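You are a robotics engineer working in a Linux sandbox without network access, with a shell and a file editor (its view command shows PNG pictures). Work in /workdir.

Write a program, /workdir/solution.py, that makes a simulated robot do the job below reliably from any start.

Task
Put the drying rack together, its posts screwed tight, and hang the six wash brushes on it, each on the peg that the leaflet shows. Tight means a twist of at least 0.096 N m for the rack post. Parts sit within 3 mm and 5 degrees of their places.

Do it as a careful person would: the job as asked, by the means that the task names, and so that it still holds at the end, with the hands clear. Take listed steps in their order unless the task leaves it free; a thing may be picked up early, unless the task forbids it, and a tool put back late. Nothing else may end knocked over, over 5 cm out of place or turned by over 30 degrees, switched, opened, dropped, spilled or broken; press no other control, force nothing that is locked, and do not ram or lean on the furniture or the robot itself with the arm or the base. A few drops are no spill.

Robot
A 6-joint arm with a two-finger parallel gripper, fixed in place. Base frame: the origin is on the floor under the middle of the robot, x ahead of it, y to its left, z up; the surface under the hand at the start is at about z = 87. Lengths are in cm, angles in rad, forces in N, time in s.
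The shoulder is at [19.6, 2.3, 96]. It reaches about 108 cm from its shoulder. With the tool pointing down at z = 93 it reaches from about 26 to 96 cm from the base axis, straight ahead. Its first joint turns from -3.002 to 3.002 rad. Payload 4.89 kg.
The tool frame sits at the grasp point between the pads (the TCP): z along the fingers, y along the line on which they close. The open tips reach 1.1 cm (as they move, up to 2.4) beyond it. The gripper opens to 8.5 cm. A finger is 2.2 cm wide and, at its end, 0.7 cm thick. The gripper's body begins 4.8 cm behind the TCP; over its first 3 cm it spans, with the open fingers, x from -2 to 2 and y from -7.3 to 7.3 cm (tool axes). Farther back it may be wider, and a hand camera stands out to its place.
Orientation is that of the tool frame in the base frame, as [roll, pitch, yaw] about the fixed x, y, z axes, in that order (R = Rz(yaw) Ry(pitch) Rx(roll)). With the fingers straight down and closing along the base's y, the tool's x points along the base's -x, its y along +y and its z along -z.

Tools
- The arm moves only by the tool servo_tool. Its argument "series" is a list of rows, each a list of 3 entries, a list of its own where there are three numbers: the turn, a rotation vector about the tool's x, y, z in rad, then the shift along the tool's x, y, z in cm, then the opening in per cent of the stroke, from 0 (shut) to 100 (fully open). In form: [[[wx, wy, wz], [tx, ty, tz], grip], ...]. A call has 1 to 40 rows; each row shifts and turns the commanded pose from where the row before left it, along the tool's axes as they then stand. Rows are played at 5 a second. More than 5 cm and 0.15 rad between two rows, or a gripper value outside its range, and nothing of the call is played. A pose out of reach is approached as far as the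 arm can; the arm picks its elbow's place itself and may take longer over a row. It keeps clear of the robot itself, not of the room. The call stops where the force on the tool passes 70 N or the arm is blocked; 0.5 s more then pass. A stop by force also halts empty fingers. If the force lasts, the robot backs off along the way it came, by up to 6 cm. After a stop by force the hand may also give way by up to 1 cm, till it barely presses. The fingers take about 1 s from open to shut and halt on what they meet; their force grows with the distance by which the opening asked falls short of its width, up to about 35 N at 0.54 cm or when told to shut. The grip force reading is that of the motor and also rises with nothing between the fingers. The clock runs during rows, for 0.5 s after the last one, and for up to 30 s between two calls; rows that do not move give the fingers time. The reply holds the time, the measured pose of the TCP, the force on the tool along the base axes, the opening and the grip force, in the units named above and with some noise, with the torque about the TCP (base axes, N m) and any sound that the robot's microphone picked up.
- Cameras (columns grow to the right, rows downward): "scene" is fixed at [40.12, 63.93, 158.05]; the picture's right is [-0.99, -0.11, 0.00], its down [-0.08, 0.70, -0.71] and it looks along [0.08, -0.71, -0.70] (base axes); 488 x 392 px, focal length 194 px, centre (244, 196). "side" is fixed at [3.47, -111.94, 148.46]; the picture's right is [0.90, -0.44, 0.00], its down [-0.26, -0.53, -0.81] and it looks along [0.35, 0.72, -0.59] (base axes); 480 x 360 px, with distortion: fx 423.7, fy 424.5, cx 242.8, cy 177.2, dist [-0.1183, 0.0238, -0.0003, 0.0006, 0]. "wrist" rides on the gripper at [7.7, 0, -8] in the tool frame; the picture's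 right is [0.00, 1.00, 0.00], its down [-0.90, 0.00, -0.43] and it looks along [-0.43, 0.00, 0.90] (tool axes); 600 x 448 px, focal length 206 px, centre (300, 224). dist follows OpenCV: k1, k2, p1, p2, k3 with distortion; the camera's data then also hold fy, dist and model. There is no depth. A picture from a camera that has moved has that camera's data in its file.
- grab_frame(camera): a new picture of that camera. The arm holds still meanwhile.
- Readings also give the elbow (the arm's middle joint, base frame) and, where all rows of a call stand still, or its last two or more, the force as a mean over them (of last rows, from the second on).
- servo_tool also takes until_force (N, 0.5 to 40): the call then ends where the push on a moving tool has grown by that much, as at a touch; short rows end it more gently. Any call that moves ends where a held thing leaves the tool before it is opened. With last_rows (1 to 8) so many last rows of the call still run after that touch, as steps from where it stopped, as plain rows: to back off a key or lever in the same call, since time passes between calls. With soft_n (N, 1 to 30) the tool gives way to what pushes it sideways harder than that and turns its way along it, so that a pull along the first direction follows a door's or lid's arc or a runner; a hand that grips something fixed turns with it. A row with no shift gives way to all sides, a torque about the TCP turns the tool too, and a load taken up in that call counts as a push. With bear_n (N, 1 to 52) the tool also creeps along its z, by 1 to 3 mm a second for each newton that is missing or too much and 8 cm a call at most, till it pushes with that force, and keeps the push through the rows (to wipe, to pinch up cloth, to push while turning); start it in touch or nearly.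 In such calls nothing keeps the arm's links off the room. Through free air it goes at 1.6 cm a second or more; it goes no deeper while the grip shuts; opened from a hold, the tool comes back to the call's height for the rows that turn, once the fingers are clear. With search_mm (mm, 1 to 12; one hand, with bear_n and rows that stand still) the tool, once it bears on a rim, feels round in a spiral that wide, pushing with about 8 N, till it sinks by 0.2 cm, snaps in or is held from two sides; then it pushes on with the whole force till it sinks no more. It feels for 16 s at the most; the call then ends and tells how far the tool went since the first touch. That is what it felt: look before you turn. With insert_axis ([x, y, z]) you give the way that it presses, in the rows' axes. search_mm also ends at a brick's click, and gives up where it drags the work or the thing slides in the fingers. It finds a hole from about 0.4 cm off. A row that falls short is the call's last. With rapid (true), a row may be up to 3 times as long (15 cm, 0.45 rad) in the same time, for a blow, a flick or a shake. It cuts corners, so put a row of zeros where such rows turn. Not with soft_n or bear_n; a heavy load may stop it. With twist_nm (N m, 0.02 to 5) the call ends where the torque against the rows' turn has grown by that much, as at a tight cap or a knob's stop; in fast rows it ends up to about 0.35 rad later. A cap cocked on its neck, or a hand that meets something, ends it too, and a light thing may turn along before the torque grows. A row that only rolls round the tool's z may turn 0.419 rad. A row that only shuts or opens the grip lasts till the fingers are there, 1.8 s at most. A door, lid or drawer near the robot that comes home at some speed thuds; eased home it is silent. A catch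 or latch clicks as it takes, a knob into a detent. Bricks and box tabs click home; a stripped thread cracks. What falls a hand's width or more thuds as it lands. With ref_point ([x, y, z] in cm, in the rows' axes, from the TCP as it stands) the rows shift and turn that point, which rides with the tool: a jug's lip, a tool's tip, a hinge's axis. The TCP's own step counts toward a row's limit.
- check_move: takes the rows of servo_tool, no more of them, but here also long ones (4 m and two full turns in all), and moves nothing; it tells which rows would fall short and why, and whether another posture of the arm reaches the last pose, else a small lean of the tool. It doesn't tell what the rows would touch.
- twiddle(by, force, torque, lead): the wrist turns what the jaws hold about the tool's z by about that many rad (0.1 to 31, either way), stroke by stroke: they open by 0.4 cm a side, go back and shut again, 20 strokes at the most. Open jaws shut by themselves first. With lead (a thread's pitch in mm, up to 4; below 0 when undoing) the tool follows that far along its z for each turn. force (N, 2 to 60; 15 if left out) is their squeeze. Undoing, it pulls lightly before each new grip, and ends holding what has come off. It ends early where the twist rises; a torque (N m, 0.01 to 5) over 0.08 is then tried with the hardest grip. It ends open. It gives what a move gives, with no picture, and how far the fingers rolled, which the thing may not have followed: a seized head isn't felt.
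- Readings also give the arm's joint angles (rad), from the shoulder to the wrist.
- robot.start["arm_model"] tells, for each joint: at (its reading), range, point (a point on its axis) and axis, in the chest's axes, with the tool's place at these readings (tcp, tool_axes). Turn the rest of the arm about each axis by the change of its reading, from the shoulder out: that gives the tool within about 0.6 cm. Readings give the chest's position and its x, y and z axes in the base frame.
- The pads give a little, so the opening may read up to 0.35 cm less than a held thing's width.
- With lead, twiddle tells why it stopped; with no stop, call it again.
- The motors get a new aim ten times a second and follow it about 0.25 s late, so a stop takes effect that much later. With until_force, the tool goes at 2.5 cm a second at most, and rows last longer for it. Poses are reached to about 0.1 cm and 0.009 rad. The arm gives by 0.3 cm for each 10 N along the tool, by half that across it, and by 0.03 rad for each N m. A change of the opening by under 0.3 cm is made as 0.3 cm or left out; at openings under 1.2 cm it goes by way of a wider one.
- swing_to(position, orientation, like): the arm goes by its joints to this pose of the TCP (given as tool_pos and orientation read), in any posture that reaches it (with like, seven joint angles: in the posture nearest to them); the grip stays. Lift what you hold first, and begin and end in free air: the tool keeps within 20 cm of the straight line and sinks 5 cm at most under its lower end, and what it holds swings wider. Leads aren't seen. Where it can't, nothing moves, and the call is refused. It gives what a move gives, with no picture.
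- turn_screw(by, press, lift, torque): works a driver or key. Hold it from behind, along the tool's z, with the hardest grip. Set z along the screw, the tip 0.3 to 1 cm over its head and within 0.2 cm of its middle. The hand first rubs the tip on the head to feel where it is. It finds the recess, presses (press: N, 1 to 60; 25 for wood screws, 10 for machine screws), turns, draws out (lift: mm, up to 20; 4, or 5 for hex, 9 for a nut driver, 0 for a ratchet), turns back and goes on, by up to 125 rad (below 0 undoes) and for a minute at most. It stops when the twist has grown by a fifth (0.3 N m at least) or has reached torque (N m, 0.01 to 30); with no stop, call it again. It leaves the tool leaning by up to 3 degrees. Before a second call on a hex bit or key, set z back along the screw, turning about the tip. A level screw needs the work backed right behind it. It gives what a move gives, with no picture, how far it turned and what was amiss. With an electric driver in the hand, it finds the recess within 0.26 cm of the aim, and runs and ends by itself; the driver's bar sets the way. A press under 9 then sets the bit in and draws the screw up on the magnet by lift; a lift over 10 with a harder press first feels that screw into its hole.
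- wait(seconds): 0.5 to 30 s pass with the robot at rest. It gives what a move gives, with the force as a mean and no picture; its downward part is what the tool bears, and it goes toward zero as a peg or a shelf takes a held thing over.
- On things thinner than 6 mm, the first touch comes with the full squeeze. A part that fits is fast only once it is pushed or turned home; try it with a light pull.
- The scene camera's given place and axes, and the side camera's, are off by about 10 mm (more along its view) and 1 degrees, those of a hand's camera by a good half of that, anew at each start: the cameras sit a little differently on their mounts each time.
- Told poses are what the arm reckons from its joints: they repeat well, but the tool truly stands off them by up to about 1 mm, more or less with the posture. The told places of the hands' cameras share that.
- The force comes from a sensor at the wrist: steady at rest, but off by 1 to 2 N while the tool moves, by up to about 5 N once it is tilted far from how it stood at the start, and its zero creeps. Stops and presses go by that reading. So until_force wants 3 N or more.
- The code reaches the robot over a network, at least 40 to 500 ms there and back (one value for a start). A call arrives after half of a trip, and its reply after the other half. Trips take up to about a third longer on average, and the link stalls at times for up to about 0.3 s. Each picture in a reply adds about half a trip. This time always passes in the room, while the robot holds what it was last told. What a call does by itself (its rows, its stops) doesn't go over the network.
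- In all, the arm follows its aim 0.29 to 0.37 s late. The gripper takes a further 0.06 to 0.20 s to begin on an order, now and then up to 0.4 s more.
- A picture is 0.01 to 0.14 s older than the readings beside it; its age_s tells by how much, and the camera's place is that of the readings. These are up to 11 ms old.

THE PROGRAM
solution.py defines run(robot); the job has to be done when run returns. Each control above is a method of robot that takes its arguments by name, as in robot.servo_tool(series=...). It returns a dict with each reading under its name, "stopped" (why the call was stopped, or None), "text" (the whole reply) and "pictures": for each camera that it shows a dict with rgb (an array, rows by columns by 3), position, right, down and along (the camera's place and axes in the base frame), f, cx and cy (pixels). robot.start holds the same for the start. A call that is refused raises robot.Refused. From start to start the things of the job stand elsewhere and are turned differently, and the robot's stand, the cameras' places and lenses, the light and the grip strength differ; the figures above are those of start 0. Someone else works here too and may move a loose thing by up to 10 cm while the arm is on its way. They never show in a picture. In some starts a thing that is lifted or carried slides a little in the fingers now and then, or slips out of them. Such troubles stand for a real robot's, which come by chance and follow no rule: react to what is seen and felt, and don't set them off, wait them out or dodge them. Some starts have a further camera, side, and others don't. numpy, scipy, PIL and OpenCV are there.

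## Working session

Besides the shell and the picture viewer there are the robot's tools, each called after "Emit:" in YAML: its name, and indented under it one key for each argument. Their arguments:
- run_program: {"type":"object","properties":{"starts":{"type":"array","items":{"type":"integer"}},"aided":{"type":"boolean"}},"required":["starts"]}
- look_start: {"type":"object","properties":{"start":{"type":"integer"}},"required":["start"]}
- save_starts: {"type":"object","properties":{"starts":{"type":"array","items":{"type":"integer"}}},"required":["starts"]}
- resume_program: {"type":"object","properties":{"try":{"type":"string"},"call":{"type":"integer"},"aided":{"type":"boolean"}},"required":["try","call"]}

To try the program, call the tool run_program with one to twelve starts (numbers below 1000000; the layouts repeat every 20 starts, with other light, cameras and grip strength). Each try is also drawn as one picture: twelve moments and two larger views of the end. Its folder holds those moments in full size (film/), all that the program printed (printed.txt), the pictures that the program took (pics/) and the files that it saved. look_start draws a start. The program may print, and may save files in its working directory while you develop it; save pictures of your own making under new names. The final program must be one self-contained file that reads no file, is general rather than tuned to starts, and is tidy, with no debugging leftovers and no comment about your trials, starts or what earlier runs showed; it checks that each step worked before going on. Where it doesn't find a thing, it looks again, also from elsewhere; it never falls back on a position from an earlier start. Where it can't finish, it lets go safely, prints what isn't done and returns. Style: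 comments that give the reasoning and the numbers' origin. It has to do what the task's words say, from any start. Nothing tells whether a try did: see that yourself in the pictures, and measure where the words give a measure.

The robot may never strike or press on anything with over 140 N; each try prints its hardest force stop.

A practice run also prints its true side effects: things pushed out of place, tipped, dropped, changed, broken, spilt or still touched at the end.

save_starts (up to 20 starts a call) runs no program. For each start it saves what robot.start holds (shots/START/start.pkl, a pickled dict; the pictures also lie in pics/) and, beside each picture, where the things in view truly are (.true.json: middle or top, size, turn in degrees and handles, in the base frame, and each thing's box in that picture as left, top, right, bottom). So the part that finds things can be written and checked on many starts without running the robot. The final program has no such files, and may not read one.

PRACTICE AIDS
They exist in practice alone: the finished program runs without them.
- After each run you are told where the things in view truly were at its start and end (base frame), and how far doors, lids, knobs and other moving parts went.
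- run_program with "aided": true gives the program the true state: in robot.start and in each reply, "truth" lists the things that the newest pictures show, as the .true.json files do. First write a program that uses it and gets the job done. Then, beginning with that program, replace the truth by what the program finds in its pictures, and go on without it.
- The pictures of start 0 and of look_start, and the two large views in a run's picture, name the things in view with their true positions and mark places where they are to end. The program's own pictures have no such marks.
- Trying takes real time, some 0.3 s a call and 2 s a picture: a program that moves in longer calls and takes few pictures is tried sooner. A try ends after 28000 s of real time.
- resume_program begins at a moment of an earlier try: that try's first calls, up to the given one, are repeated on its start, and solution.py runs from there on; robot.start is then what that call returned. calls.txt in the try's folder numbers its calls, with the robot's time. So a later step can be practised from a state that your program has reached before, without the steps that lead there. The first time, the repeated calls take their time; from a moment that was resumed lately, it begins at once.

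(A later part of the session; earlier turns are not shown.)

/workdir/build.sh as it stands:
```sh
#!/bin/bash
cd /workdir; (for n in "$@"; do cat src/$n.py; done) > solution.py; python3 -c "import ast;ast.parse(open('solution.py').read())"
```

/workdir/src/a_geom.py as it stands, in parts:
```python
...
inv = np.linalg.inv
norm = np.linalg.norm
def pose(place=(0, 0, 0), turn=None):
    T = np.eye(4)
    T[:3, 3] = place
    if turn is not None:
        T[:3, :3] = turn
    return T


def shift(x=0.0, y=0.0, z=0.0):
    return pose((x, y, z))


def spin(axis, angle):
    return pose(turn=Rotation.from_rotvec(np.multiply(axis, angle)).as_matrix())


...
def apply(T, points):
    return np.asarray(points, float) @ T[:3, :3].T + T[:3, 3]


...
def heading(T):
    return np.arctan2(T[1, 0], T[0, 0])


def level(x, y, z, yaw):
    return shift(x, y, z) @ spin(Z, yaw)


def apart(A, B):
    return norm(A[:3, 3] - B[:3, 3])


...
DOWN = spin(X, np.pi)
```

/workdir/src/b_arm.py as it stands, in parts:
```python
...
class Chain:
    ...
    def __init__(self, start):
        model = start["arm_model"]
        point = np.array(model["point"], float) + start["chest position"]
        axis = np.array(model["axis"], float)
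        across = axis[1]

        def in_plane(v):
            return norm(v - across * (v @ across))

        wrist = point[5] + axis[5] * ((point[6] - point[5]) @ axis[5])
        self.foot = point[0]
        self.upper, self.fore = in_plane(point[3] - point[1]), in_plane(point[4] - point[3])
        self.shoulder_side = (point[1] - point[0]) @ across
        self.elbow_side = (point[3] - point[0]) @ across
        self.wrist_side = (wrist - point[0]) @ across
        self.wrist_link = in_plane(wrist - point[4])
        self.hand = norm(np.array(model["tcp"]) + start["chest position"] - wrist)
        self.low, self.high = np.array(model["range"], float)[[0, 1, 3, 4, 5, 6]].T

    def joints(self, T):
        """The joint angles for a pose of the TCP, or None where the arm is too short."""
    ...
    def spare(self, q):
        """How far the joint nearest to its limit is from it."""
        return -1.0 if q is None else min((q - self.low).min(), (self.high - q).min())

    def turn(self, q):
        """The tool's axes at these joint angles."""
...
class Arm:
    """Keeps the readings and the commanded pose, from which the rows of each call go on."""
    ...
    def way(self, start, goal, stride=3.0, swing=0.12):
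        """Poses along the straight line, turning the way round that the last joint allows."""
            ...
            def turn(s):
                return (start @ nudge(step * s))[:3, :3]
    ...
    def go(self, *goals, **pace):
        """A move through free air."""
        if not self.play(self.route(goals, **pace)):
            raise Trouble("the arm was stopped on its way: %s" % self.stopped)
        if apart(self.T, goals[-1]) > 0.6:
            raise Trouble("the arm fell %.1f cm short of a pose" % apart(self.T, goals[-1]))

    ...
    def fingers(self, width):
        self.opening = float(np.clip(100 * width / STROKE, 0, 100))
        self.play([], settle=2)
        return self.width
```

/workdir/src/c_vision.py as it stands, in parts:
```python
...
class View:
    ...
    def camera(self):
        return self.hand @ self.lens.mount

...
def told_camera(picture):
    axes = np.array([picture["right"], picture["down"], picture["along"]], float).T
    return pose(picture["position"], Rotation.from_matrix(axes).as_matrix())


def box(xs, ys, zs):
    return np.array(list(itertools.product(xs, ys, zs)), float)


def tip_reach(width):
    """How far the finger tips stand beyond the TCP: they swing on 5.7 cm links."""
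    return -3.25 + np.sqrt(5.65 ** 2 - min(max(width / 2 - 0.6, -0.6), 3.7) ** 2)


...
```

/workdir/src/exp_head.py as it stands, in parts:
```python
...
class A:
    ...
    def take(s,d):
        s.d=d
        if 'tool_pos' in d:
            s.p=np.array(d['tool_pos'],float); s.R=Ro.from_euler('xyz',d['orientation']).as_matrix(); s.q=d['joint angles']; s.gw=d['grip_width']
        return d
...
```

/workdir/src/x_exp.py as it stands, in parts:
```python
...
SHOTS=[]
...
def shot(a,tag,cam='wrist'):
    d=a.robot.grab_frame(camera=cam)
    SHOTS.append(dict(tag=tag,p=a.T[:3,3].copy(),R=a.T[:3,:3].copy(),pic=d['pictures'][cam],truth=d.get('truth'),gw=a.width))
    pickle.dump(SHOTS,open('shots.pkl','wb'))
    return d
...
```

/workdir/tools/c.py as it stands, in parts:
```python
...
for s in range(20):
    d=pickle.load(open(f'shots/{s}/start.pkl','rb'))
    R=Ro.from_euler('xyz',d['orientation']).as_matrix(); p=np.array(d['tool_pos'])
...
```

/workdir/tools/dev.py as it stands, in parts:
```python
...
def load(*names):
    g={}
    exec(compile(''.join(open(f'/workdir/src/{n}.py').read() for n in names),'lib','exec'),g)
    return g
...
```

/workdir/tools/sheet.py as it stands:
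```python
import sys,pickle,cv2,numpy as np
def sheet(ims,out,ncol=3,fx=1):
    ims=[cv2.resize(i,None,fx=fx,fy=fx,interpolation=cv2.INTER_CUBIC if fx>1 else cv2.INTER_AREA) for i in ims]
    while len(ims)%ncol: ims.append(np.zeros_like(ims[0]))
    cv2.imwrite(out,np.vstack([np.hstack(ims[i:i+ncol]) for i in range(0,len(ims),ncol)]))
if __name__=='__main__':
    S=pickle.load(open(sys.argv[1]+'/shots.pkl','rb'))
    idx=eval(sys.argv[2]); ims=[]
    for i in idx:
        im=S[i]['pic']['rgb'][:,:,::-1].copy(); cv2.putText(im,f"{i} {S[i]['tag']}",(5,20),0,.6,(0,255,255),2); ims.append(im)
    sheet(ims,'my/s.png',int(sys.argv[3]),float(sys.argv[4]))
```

Emit:
resume_program:
  try: "009_start0"
  call: 208
  aided: true

```text
start 0: the program ran to its end; ended at 684 s after 31 calls; force stops 0; side effects: none; picture: runs/010_start0/film.png
truly, at the start (base frame, cm): drying rack base middle [46.4, -61.9, 88.6], turned -89.0 degrees; drip dish middle [36.7, -56.6, 87.8], turned -89.0 degrees; drip dish middle [36.4, -69.5, 87.8], turned -88.0 degrees; peg rail middle [27.7, -60.9, 87.8], turned -86.0 degrees; red wash brush middle [30.3, -35.8, 88.5], turned -87.0 degrees; yellow wash brush middle [29.9, -23.5, 88.5], turned -87.0 degrees; green wash brush middle [31.1, -44.0, 88.5], turned -87.0 degrees; blue wash brush middle [30.5, -27.6, 88.5], turned -87.0 degrees; white wash brush middle [31.3, -39.8, 88.5], turned -87.0 degrees; black wash brush middle [31.1, -31.6, 88.5], turned -87.0 degrees; rack post middle [47.8, -29.8, 97.6], turned -86.0 degrees; rack post middle [48.2, -36.2, 97.6], turned -86.0 degrees; brush rest middle [31.4, -33.7, 87.6], turned -87.0 degrees; post holder middle [48.0, -33.0, 88.1], turned -86.0 degrees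; lid middle [62.0, -29.0, 103.7], turned -180.0 degrees
truly, at the end (base frame, cm): drying rack base middle [46.4, -61.9, 88.6], turned -89.0 degrees; drip dish middle [44.7, -56.1, 89.1], turned -89.0 degrees; drip dish middle [44.8, -67.7, 89.1], turned -89.0 degrees; peg rail middle [47.3, -61.9, 106.6], turned -89.0 degrees; red wash brush middle [46.1, -52.3, 99.6], turned -89.0 degrees; yellow wash brush middle [46.2, -56.2, 99.8], turned -90.0 degrees; green wash brush middle [46.2, -60.0, 100.0], turned -89.0 degrees; blue wash brush middle [46.3, -63.7, 100.2], turned -89.0 degrees; white wash brush middle [37.3, -57.1, 87.3], turned 150.0 degrees; black wash brush middle [31.1, -31.6, 88.5], turned -87.0 degrees; rack post middle [48.8, -54.3, 98.4], turned -76.0 degrees; rack post middle [49.0, -69.5, 98.4], turned 57.0 degrees; drying rack leaflet middle [64.0, -57.5, 100.3], turned -90.0 degrees; lid middle [62.0, -29.0, 103.7], turned -180.0 degrees; post holder middle [48.0, -33.0, 88.1], turned -86.0 degrees; brush rest middle [31.4, -33.7, 87.6], turned -87.0 degrees
truly, parts that move: art cupboard drawer slides from 0 (shut) to 445 (open) mm: 0 at the start, 0 to 0 on the way, 0 at the end
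   truth peg rail [47.3, -61.9, 106.6] -89.0 2 [105.7, 107.5]
   truth red wash brush [46.1, -52.3, 99.6] -89.0 2 [92.1, 107.2]
   truth yellow wash brush [46.2, -56.2, 99.8] -90.0 2 [92.4, 107.2]
   truth green wash brush [46.2, -60.0, 100.0] -89.0 2 [92.8, 107.2]
   truth blue wash brush [46.3, -63.7, 100.2] -89.0 2 [93.2, 107.2]
   truth white wash brush [37.3, -57.1, 87.3] 150.0 90 [87.0, 87.7]
   truth black wash brush [31.1, -31.6, 88.5] -87.0 90 [88.2, 88.9]
   truth brush rest [31.4, -33.7, 87.6] -87.0 0 [87.0, 88.2]
   truth peg rail [47.3, -61.9, 106.6] -89.0 2 [105.7, 107.5]
   truth red wash brush [46.1, -52.3, 99.6] -89.0 2 [92.1, 107.2]
   truth yellow wash brush [46.2, -56.2, 99.8] -90.0 2 [92.4, 107.2]
   truth green wash brush [46.2, -60.0, 100.0] -89.0 2 [92.8, 107.2]
   truth blue wash brush [46.3, -63.7, 100.2] -89.0 2 [93.2, 107.2]
   truth white wash brush [37.3, -57.1, 87.3] 150.0 90 [87.0, 87.7]
   truth black wash brush [31.1, -31.6, 88.5] -87.0 90 [88.2, 88.9]
   truth brush rest [31.4, -33.7, 87.6] -87.0 0 [87.0, 88.2]
   truth peg rail [47.3, -61.9, 106.6] -89.0 2 [105.7, 107.5]
   truth red wash brush [46.1, -52.3, 99.6] -89.0 2 [92.1, 107.2]
   truth yellow wash brush [46.2, -56.2, 99.8] -90.0 2 [92.4, 107.2]
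   truth green wash brush [46.2, -60.0, 100.0] -89.0 2 [92.8, 107.2]
   truth blue wash brush [46.3, -63.7, 100.2] -89.0 2 [93.2, 107.2]
   truth white wash brush [37.3, -57.1, 87.3] 150.0 90 [87.0, 87.7]
   truth black wash brush [31.1, -31.6, 88.5] -87.0 90 [88.2, 88.9]
   truth brush rest [31.4, -33.7, 87.6] -87.0 0 [87.0, 88.2]
   truth white wash brush [37.3, -57.1, 87.3] 150.0 90 [87.0, 87.7]
   truth white wash brush [37.3, -57.1, 87.3] 150.0 90 [87.0, 87.7]
```

```bash
cd /workdir && python3 tools/sheet.py runs/010_start0 "[0,3,4,5,6,7,9,10,11]" 3 1
```

```text
(no output)
```

View /workdir/my/s.png

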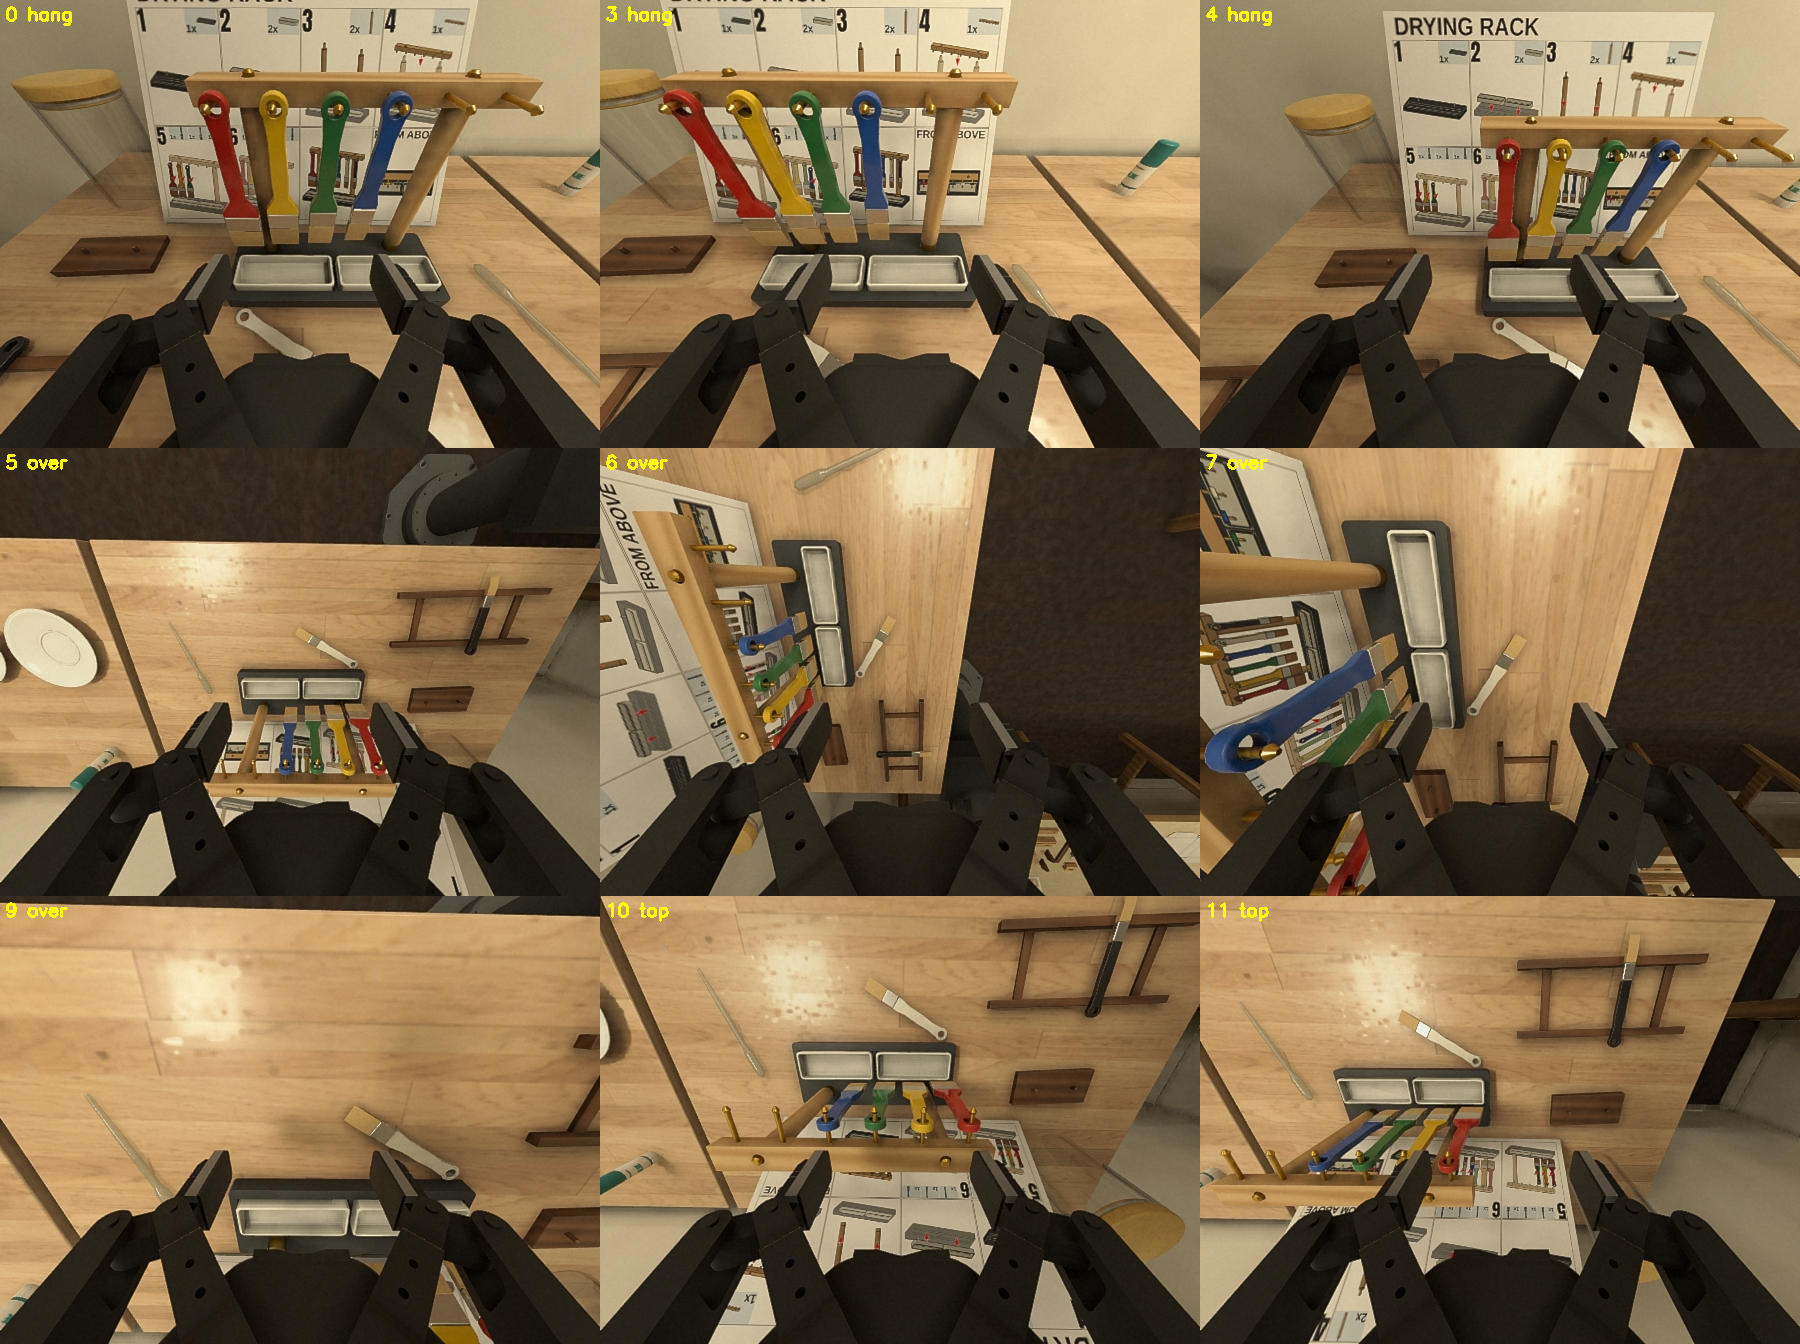

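```bash
cd /workdir && cat > tools/t4.py <<'EOF'
from dev import *
import json
L=load('a_geom'); globals().update(L)
for s in range(20):
    th={}
    for f in glob.glob(f'shots/{s}/pics/*true.json'):
        for t in json.load(open(f))['things']:
            th[(t['name'],tuple(t['centre']))]=t
    th=list(th.values())
    b=[t for t in th if t['name']=='drying rack base']
    if not b: print(s,'no base',[t['name'] for t in th]); continue
    b=b[0]; yaw=b['yaw']+(180 if s in (5,11,16,19) else 0)
    D=level(*b['centre'][:2],87,np.radians(yaw))
    st=pickle.load(open(f'shots/{s}/start.pkl','rb'))
    out=[]
    for t in th:
        n=t['name']
        if n in('drying rack base',) or 'wash' in n or n=='rack post': continue
        p=apply(inv(D),t['centre'])
        if norm(p[:2])>75: continue
        out.append(f"{n.replace('drying rack ','')}({p[0]:.0f},{p[1]:.0f},{t['foot_top_z'][1]-87:.0f}|{(t['yaw']-yaw+180)%360-180:.0f})")
    sh=apply(inv(D),[19.6,2.3,96])
    print(s,'base',b['centre'][:2],yaw,'shoulder',sh[:2].round(),' '.join(sorted(out)))
    for t in th:
        if 'leaflet' in t['name'] and s<2: print(t)
EOF
python3 tools/t4.py
```

```text
0 base [46.4, -61.9] -89.0 shoulder [-65. -26.] brush rest(-28,-15,1|2) drip dish(-5,-10,2|0) drip dish(7,-10,2|1) lid(-33,16,18|-91) peg rail(-1,-19,2|3) post holder(-29,2,2|3)
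1 base [43.5, -54.7] -89.0 shoulder [-57. -23.] brush rest(-25,-15,1|-5) drip dish(-4,-11,2|12) drip dish(11,-14,2|-9) glass storage jar(-30,14,16|-91) lid(-30,14,18|-91) peg rail(1,-23,2|-5) post holder(-26,-1,2|16)
2 base [54.7, -66.8] -96.0 shoulder [-65. -42.] brush rest(-29,-20,1|-6) drip dish(-5,-12,2|-7) drip dish(8,-9,2|4) glass storage jar(-34,9,16|-84) lid(-34,9,18|-84) peg rail(2,-22,2|7) post holder(-24,-4,2|-21)
3 base [47.2, -70.2] -99.0 shoulder [-67. -39.] brush rest(-29,-18,1|10) drip dish(-10,-13,2|3) drip dish(6,-11,2|16) glass storage jar(-38,9,16|-81) lid(-38,9,18|-81) peg rail(6,-19,2|10) post holder(-32,-7,2|13)
4 base [47.4, -58.2] -85.0 shoulder [-63. -22.] brush rest(-32,-11,1|5) drip dish(-7,-10,2|-6) drip dish(6,-11,2|-13) glass storage jar(-33,18,16|-95) lid(-33,18,18|-95) peg rail(2,-21,2|-12) post holder(-31,5,2|-21)
5 base [43.4, -64.3] 260.0 shoulder [-61. -35.] brush rest(-27,-20,1|19) drip dish(-6,-13,2|0) drip dish(9,-11,2|11) peg rail(0,-21,2|-160)
6 base [55.6, -58.3] -92.0 shoulder [-59. -38.] brush rest(-29,-20,1|-3) drip dish(-9,-16,2|15) drip dish(5,-11,2|14) glass storage jar(-35,10,16|-88) lid(-35,10,18|-88) peg rail(-1,-25,2|-173) post holder(-24,-1,2|-21)
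7 base [49.3, -67.3] -91.0 shoulder [-69. -31.] brush rest(-30,-12,1|4) drip dish(-9,-13,2|-1) drip dish(9,-10,2|12) glass storage jar(-34,12,16|-89) lid(-34,12,18|-89) peg rail(-2,-21,2|3) post holder(-30,1,2|8)
8 base [49.8, -53.7] -91.0 shoulder [-55. -31.] brush rest(-28,-16,1|4) drip dish(-7,-12,2|10) drip dish(7,-12,2|31) glass storage jar(-30,12,16|-89) lid(-30,12,18|-89) peg rail(1,-23,2|6) post holder(-25,-3,2|12)
9 base [35.3, -63.2] -134.0 shoulder [-36. -57.] brush rest(-31,-16,1|0) drip dish(-11,-11,2|17) drip dish(2,-13,2|8) glass storage jar(-35,13,16|-91) lid(-35,13,18|-91) peg rail(-3,-22,2|9) post holder(-22,0,2|29)
10 base [78.5, -29.7] -92.0 shoulder [-30. -60.] brush rest(-33,-15,1|4) drip dish(-12,-13,2|3) drip dish(7,-12,2|178) peg rail(1,-21,2|7)Traceback (most recent call last):
  File "/workdir/tools/t4.py", line 21, in <module>
    out.append(f"{n.replace('drying rack ','')}({p[0]:.0f},{p[1]:.0f},{t['foot_top_z'][1]-87:.0f}|{(t['yaw']-yaw+180)%360-180:.0f})")
                                                                       ~^^^^^^^^^^^^^^
KeyError: 'foot_top_z'
```

```bash
cd /workdir && sed -i "s/t\['foot_top_z'\]\[1\]/t.get('foot_top_z',[0,87])[1]/; s/(t\['yaw'\]-yaw/(t.get('yaw',0)-yaw/" tools/t4.py && python3 tools/t4.py | tail -12; grep -l leaflet shots/*/pics/*true.json
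```

```text
8 base [49.8, -53.7] -91.0 shoulder [-55. -31.] brush rest(-28,-16,1|4) drip dish(-7,-12,2|10) drip dish(7,-12,2|31) glass storage jar(-30,12,16|-89) lid(-30,12,18|-89) peg rail(1,-23,2|6) post holder(-25,-3,2|12)
9 base [35.3, -63.2] -134.0 shoulder [-36. -57.] brush rest(-31,-16,1|0) drip dish(-11,-11,2|17) drip dish(2,-13,2|8) glass storage jar(-35,13,16|-91) lid(-35,13,18|-91) peg rail(-3,-22,2|9) post holder(-22,0,2|29)
10 base [78.5, -29.7] -92.0 shoulder [-30. -60.] brush rest(-33,-15,1|4) drip dish(-12,-13,2|3) drip dish(7,-12,2|178) peg rail(1,-21,2|7)
11 base [78.8, -24.4] 277.0 shoulder [-34. -56.] art cupboard drawer(-5,-6,0|83) brush rest(-29,-14,1|-1) drip dish(-5,-11,2|-4) drip dish(11,-13,2|-7) dropper(22,-12,1|-77) peg rail(-1,-21,2|-17) post holder(-25,0,2|-11)
12 base [38.0, -68.4] -137.0 shoulder [-35. -64.] brush rest(-31,-17,1|10) drip dish(-9,-12,2|165) drip dish(8,-11,2|8) glass storage jar(-33,11,16|-88) lid(-33,11,18|-88) peg rail(-3,-24,2|-167) post holder(-26,-2,2|28)
13 base [47.7, -51.3] -91.0 shoulder [-53. -29.] drip dish(-1,-11,2|-20) drip dish(14,-10,2|5) peg rail(5,-21,2|172)
14 base [47.5, -65.2] -85.0 shoulder [-70. -22.] drip dish(-10,-11,2|-6) drip dish(2,-11,2|-5) peg rail(-3,-19,2|-6)
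15 base [43.4, -63.8] -77.0 shoulder [-70.  -8.] drip dish(-11,-12,2|-15) drip dish(3,-13,2|-9) peg rail(-8,-20,2|-15)
16 base [58.7, -69.8] 278.0 shoulder [-77. -29.] brush rest(-35,-12,1|-12) drip dish(-14,-9,2|-20) drip dish(2,-11,2|2) peg rail(-4,-21,2|1) post holder(-25,1,2|-13)
17 base [27.0, -67.8] -144.0 shoulder [-35. -61.] brush rest(-30,-17,1|11) drip dish(-9,-13,2|15) drip dish(8,-11,2|8) glass storage jar(-37,9,16|-81) lid(-37,9,18|-81) peg rail(-1,-21,2|4) post holder(-26,-4,2|22)
18 base [48.4, -58.5] -87.0 shoulder [-62. -26.] brush rest(-31,-10,1|-5) drip dish(-8,-9,2|-4) drip dish(5,-11,2|-3) peg rail(-5,-21,2|11)
19 base [50.1, -58.6] 271.0 shoulder [-61. -29.] brush rest(-24,-15,1|5) drip dish(-4,-12,2|27) drip dish(10,-14,2|26) glass storage jar(-29,12,16|-91) lid(-29,12,18|-91) peg rail(5,-24,2|-3) post holder(-26,-2,2|-10)
```

```bash
cd /workdir && cat > src/e_room.py <<'EOF'


# ---------------------------------------------------------------------------------------------
# Keeping clear: the arm is a set of spheres, what stands about is a set of boxes.
# ---------------------------------------------------------------------------------------------
def block(low, high, T=np.eye(4)):
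    """A box between two corners in T's axes, as its middle's pose and its half sizes."""
    low, high = np.array(low, float), np.array(high, float)
    return T @ pose((low + high) / 2), (high - low) / 2


def hand_spheres(width):
    """Rows of x, y, z and radius, in the tool's axes: fingers, links, body and camera."""
    half, tip = width / 2, tip_reach(width)
    finger = [(x, half + 0.4, tip - back, 0.42) for x in (-0.75, 0, 0.75) for back in (0.35, 1.2)]
    finger += [(0, half + 1.0, tip - 2.6, 1.2), (0, half + 1.5, tip - 4.5, 1.8),
               (0, half / 2 + 3.0, -4.6, 2.2), (0, 4.3, -7.0, 2.5)]
    body = [(0, 0, -7.6, 3.0), (0, 0, -11.0, 4.2), (0, 0, -15.0, 4.2), (0, 0, -19.0, 4.5),
            (8.3, 0, -9.3, 2.9), (5.0, 0, -11.5, 2.2)]
    return np.vstack([finger, np.multiply(finger, (1, -1, 1, 1)), body])


def frame_points(blocks, T):
    """Spheres of no size along the boxes' long edges, moved by T: they stand for a held part."""
    points = []
    for middle, half in blocks:
        ticks = [np.linspace(-h, h, 2 + int(2 * h / 1.2) if h == half.max() else 2) for h in half]
        points.append(apply(T @ middle, box(*ticks)))
    return np.c_[np.vstack(points), np.zeros(sum(map(len, points)))]


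class Room:
    """Gaps between the arm, with what it holds, and a set of boxes."""

    MARGIN = 1.2  # cm: rows cut corners, and the boxes' places are known only so well

    def __init__(self, arm, blocks, load=None, width=None):
        self.arm = arm
        self.into = np.array([inv(middle) for middle, _ in blocks])
        self.half = np.array([half for _, half in blocks])
        self.hand = hand_spheres(arm.width if width is None else width)
        if load is not None:
            self.hand = np.vstack([self.hand, load])

    def gaps(self, T):
        """The gap to each box and the joint angles; None for a pose that the arm can't take."""
        q = self.arm.chain.joints(T)
        if self.arm.chain.spare(q) < 0.03 or abs(np.sin(q[4])) < 0.15:
            return None, None
        spheres = np.vstack([np.c_[apply(T, self.hand[:, :3]), self.hand[:, 3]], self.arm.chain.spheres(T, q)])
        out = np.abs(spheres[:, :3] @ self.into[:, :3, :3].transpose(0, 2, 1)
                     + self.into[:, None, :3, 3]) - self.half[:, None]
        distance = norm(np.maximum(out, 0), axis=2) + np.minimum(out.max(2), 0)
        return (distance - spheres[:, 3]).min(1), q

    def gap(self, *poses):
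        """The least gap at these poses; far below zero if one of them is out of reach."""
        found = [self.gaps(T)[0] for T in poses]
        return min(-100.0 if gaps is None else gaps.min() for gaps in found)

    def passes(self, start, goal, least):
        last = self.arm.chain.joints(start)
        for T in self.arm.way(start, goal, stride=1.5, swing=0.1):
            gaps, q = self.gaps(T)
            if gaps is None or (gaps < least).any() or (last is not None and np.abs(q - last).max() > 0.6):
                return False
            last = q
        return True

    def path(self, start, goal, heights, stations=()):
        """The shortest clear way: straight, or backing off, rising and passing by a station."""
        here, there = self.gaps(start)[0], self.gaps(goal)[0]
        if there is None:
            return None
        # The hand may leave, or come to, a box that is nearer than the margin, but no nearer.
        least = np.minimum(self.MARGIN, there if here is None else np.minimum(here, there)) - 0.15

        def raised(T, z):
            return pose((T[0, 3], T[1, 3], max(T[2, 3], z)), T[:3, :3])

        ways = []
        for z, back, fore in itertools.product([0, *heights], (0, 6), (0, 6)):
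            leave, come = start @ shift(z=-back), goal @ shift(z=-fore)
            a, b = raised(leave, z), raised(come, z)
            middles = [[], [pose(a[:3, 3], b[:3, :3])], [pose(b[:3, 3], a[:3, :3])]]
            for x, y in stations:
                spot = (x, y, max(a[2, 3], b[2, 3]))
                middles.append([pose(spot, a[:3, :3]), pose(spot, b[:3, :3])])
            ways += [[start, leave, a, *middle, b, come, goal] for middle in middles]
        ways = [[start] + [b for a, b in zip(way, way[1:]) if not np.allclose(a, b)] for way in ways]
        ways.sort(key=lambda way: sum(apart(a, b) + 2.0 for a, b in zip(way, way[1:])))
        known = {}

        def clear(a, b):
            key = a.tobytes() + b.tobytes()
            if key not in known:
                known[key] = self.passes(a, b, least)
            return known[key]

        return next((way[1:] or [goal] for way in ways if all(map(clear, way, way[1:]))), None)


def hand_turn(side, tilt=0.0):
    """Fingers down with the camera toward the heading `side`, then tipped toward the camera."""
    return spin(Z, side) @ spin(Y, -tilt) @ DOWN


def gaze(mount, target, turn, distance):
    """The tool's pose that shows the target 15 degrees over the picture's middle, off the fingers."""
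    sight = apply(mount, distance * np.array([0, -np.sin(0.26), np.cos(0.26)]))
    return pose(np.asarray(target) - turn[:3, :3] @ sight, turn[:3, :3])
EOF
cat > src/y6.py <<'EOF'
def run(robot):
    a=Arm(robot); st=robot.start
    SHOTS.append(dict(tag='start',p=a.T[:3,3].copy(),R=a.T[:3,:3].copy(),pic=st['pictures']['wrist'],truth=st.get('truth'),gw=a.width))
    mount=inv(a.T)@told_camera(st['pictures']['wrist'])
    th={t['name']:t for t in st['truth']}
    b=th['drying rack base']; D=level(*b['centre'][:2],87,np.radians(b['yaw']))
    if apply(inv(D),th['peg rail']['centre'])[1]>0: D=D@spin(Z,np.pi)
    blocks=[block((-200,-30,-50),(200,40,3),D),block((-200,28,0),(200,60,100),D),block((-50,-12,0),(-18,30,21),D),
            block((-25,0,-20),(25,36,0),D@shift(0,6,0)@spin(X,np.radians(53)))]
    room=Room(a,blocks)
    a.go(pose((*a.T[:2,3],128),a.T[:3,:3])); shot(a,'raised')
    foot=a.chain.foot; rel=D[:2,3]-foot[:2]; az=np.arctan2(rel[1],rel[0])
    for d in (0.5,0):
        T=pose((foot[0]+40*np.cos(az+d),foot[1]+40*np.sin(az+d),128),hand_turn(az+d+np.pi,-0.15)[:3,:3])
        if room.gap(T)<0: print('skip',d,room.gap(T)); continue
        a.go(T); shot(a,'sweep')
    h=heading(D); r=np.radians
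    plan=[((-8,-8,0),-90,0,42,'survey'),((-24,-8,0),-90,0,40,'survey'),((-18,-8,0),180,0,40,'survey'),((0,-6,1),180,0,32,'cal'),((0,-6,1),-90,25,32,'cal'),((0,-6,1),-90,-20,32,'cal'),((0,-6,1),0,0,32,'cal'),((0,-6,1),60,0,32,'cal'),
      ((0,-4,1),0,0,18,'cal'),((0,-4,1),-90,0,18,'cal'),((0,-6,1),-90,25,18,'cal'),((0,-4,1),180,0,18,'cal'),((0,-20,1),180,0,18,'rail'),((-29,-15,1),-90,0,32,'brush')]
    for tg,side,tilt,dist,tag in plan:
        T=gaze(mount,apply(D,tg),hand_turn(h+r(side),r(tilt)),dist)
        g=room.gap(T)
        if g<1: print('skip',tg,side,tilt,dist,g); continue
        p=room.path(a.aim,T,(100,112,122))
        if p is None: print('no path',tg,side,tilt,dist); continue
        a.go(*p); d=shot(a,tag)
        lf=[t for t in d['truth'] if 'leaflet' in t['name']]
        if lf: leaf=lf[0]
    print('leaflet',apply(inv(D),leaf['centre']),leaf['yaw']-np.degrees(h),leaf['size'],leaf['tilt'])
EOF
./build.sh a_geom b_arm c_vision d_parts e_room x_exp y6
```

```text
(no output)
```

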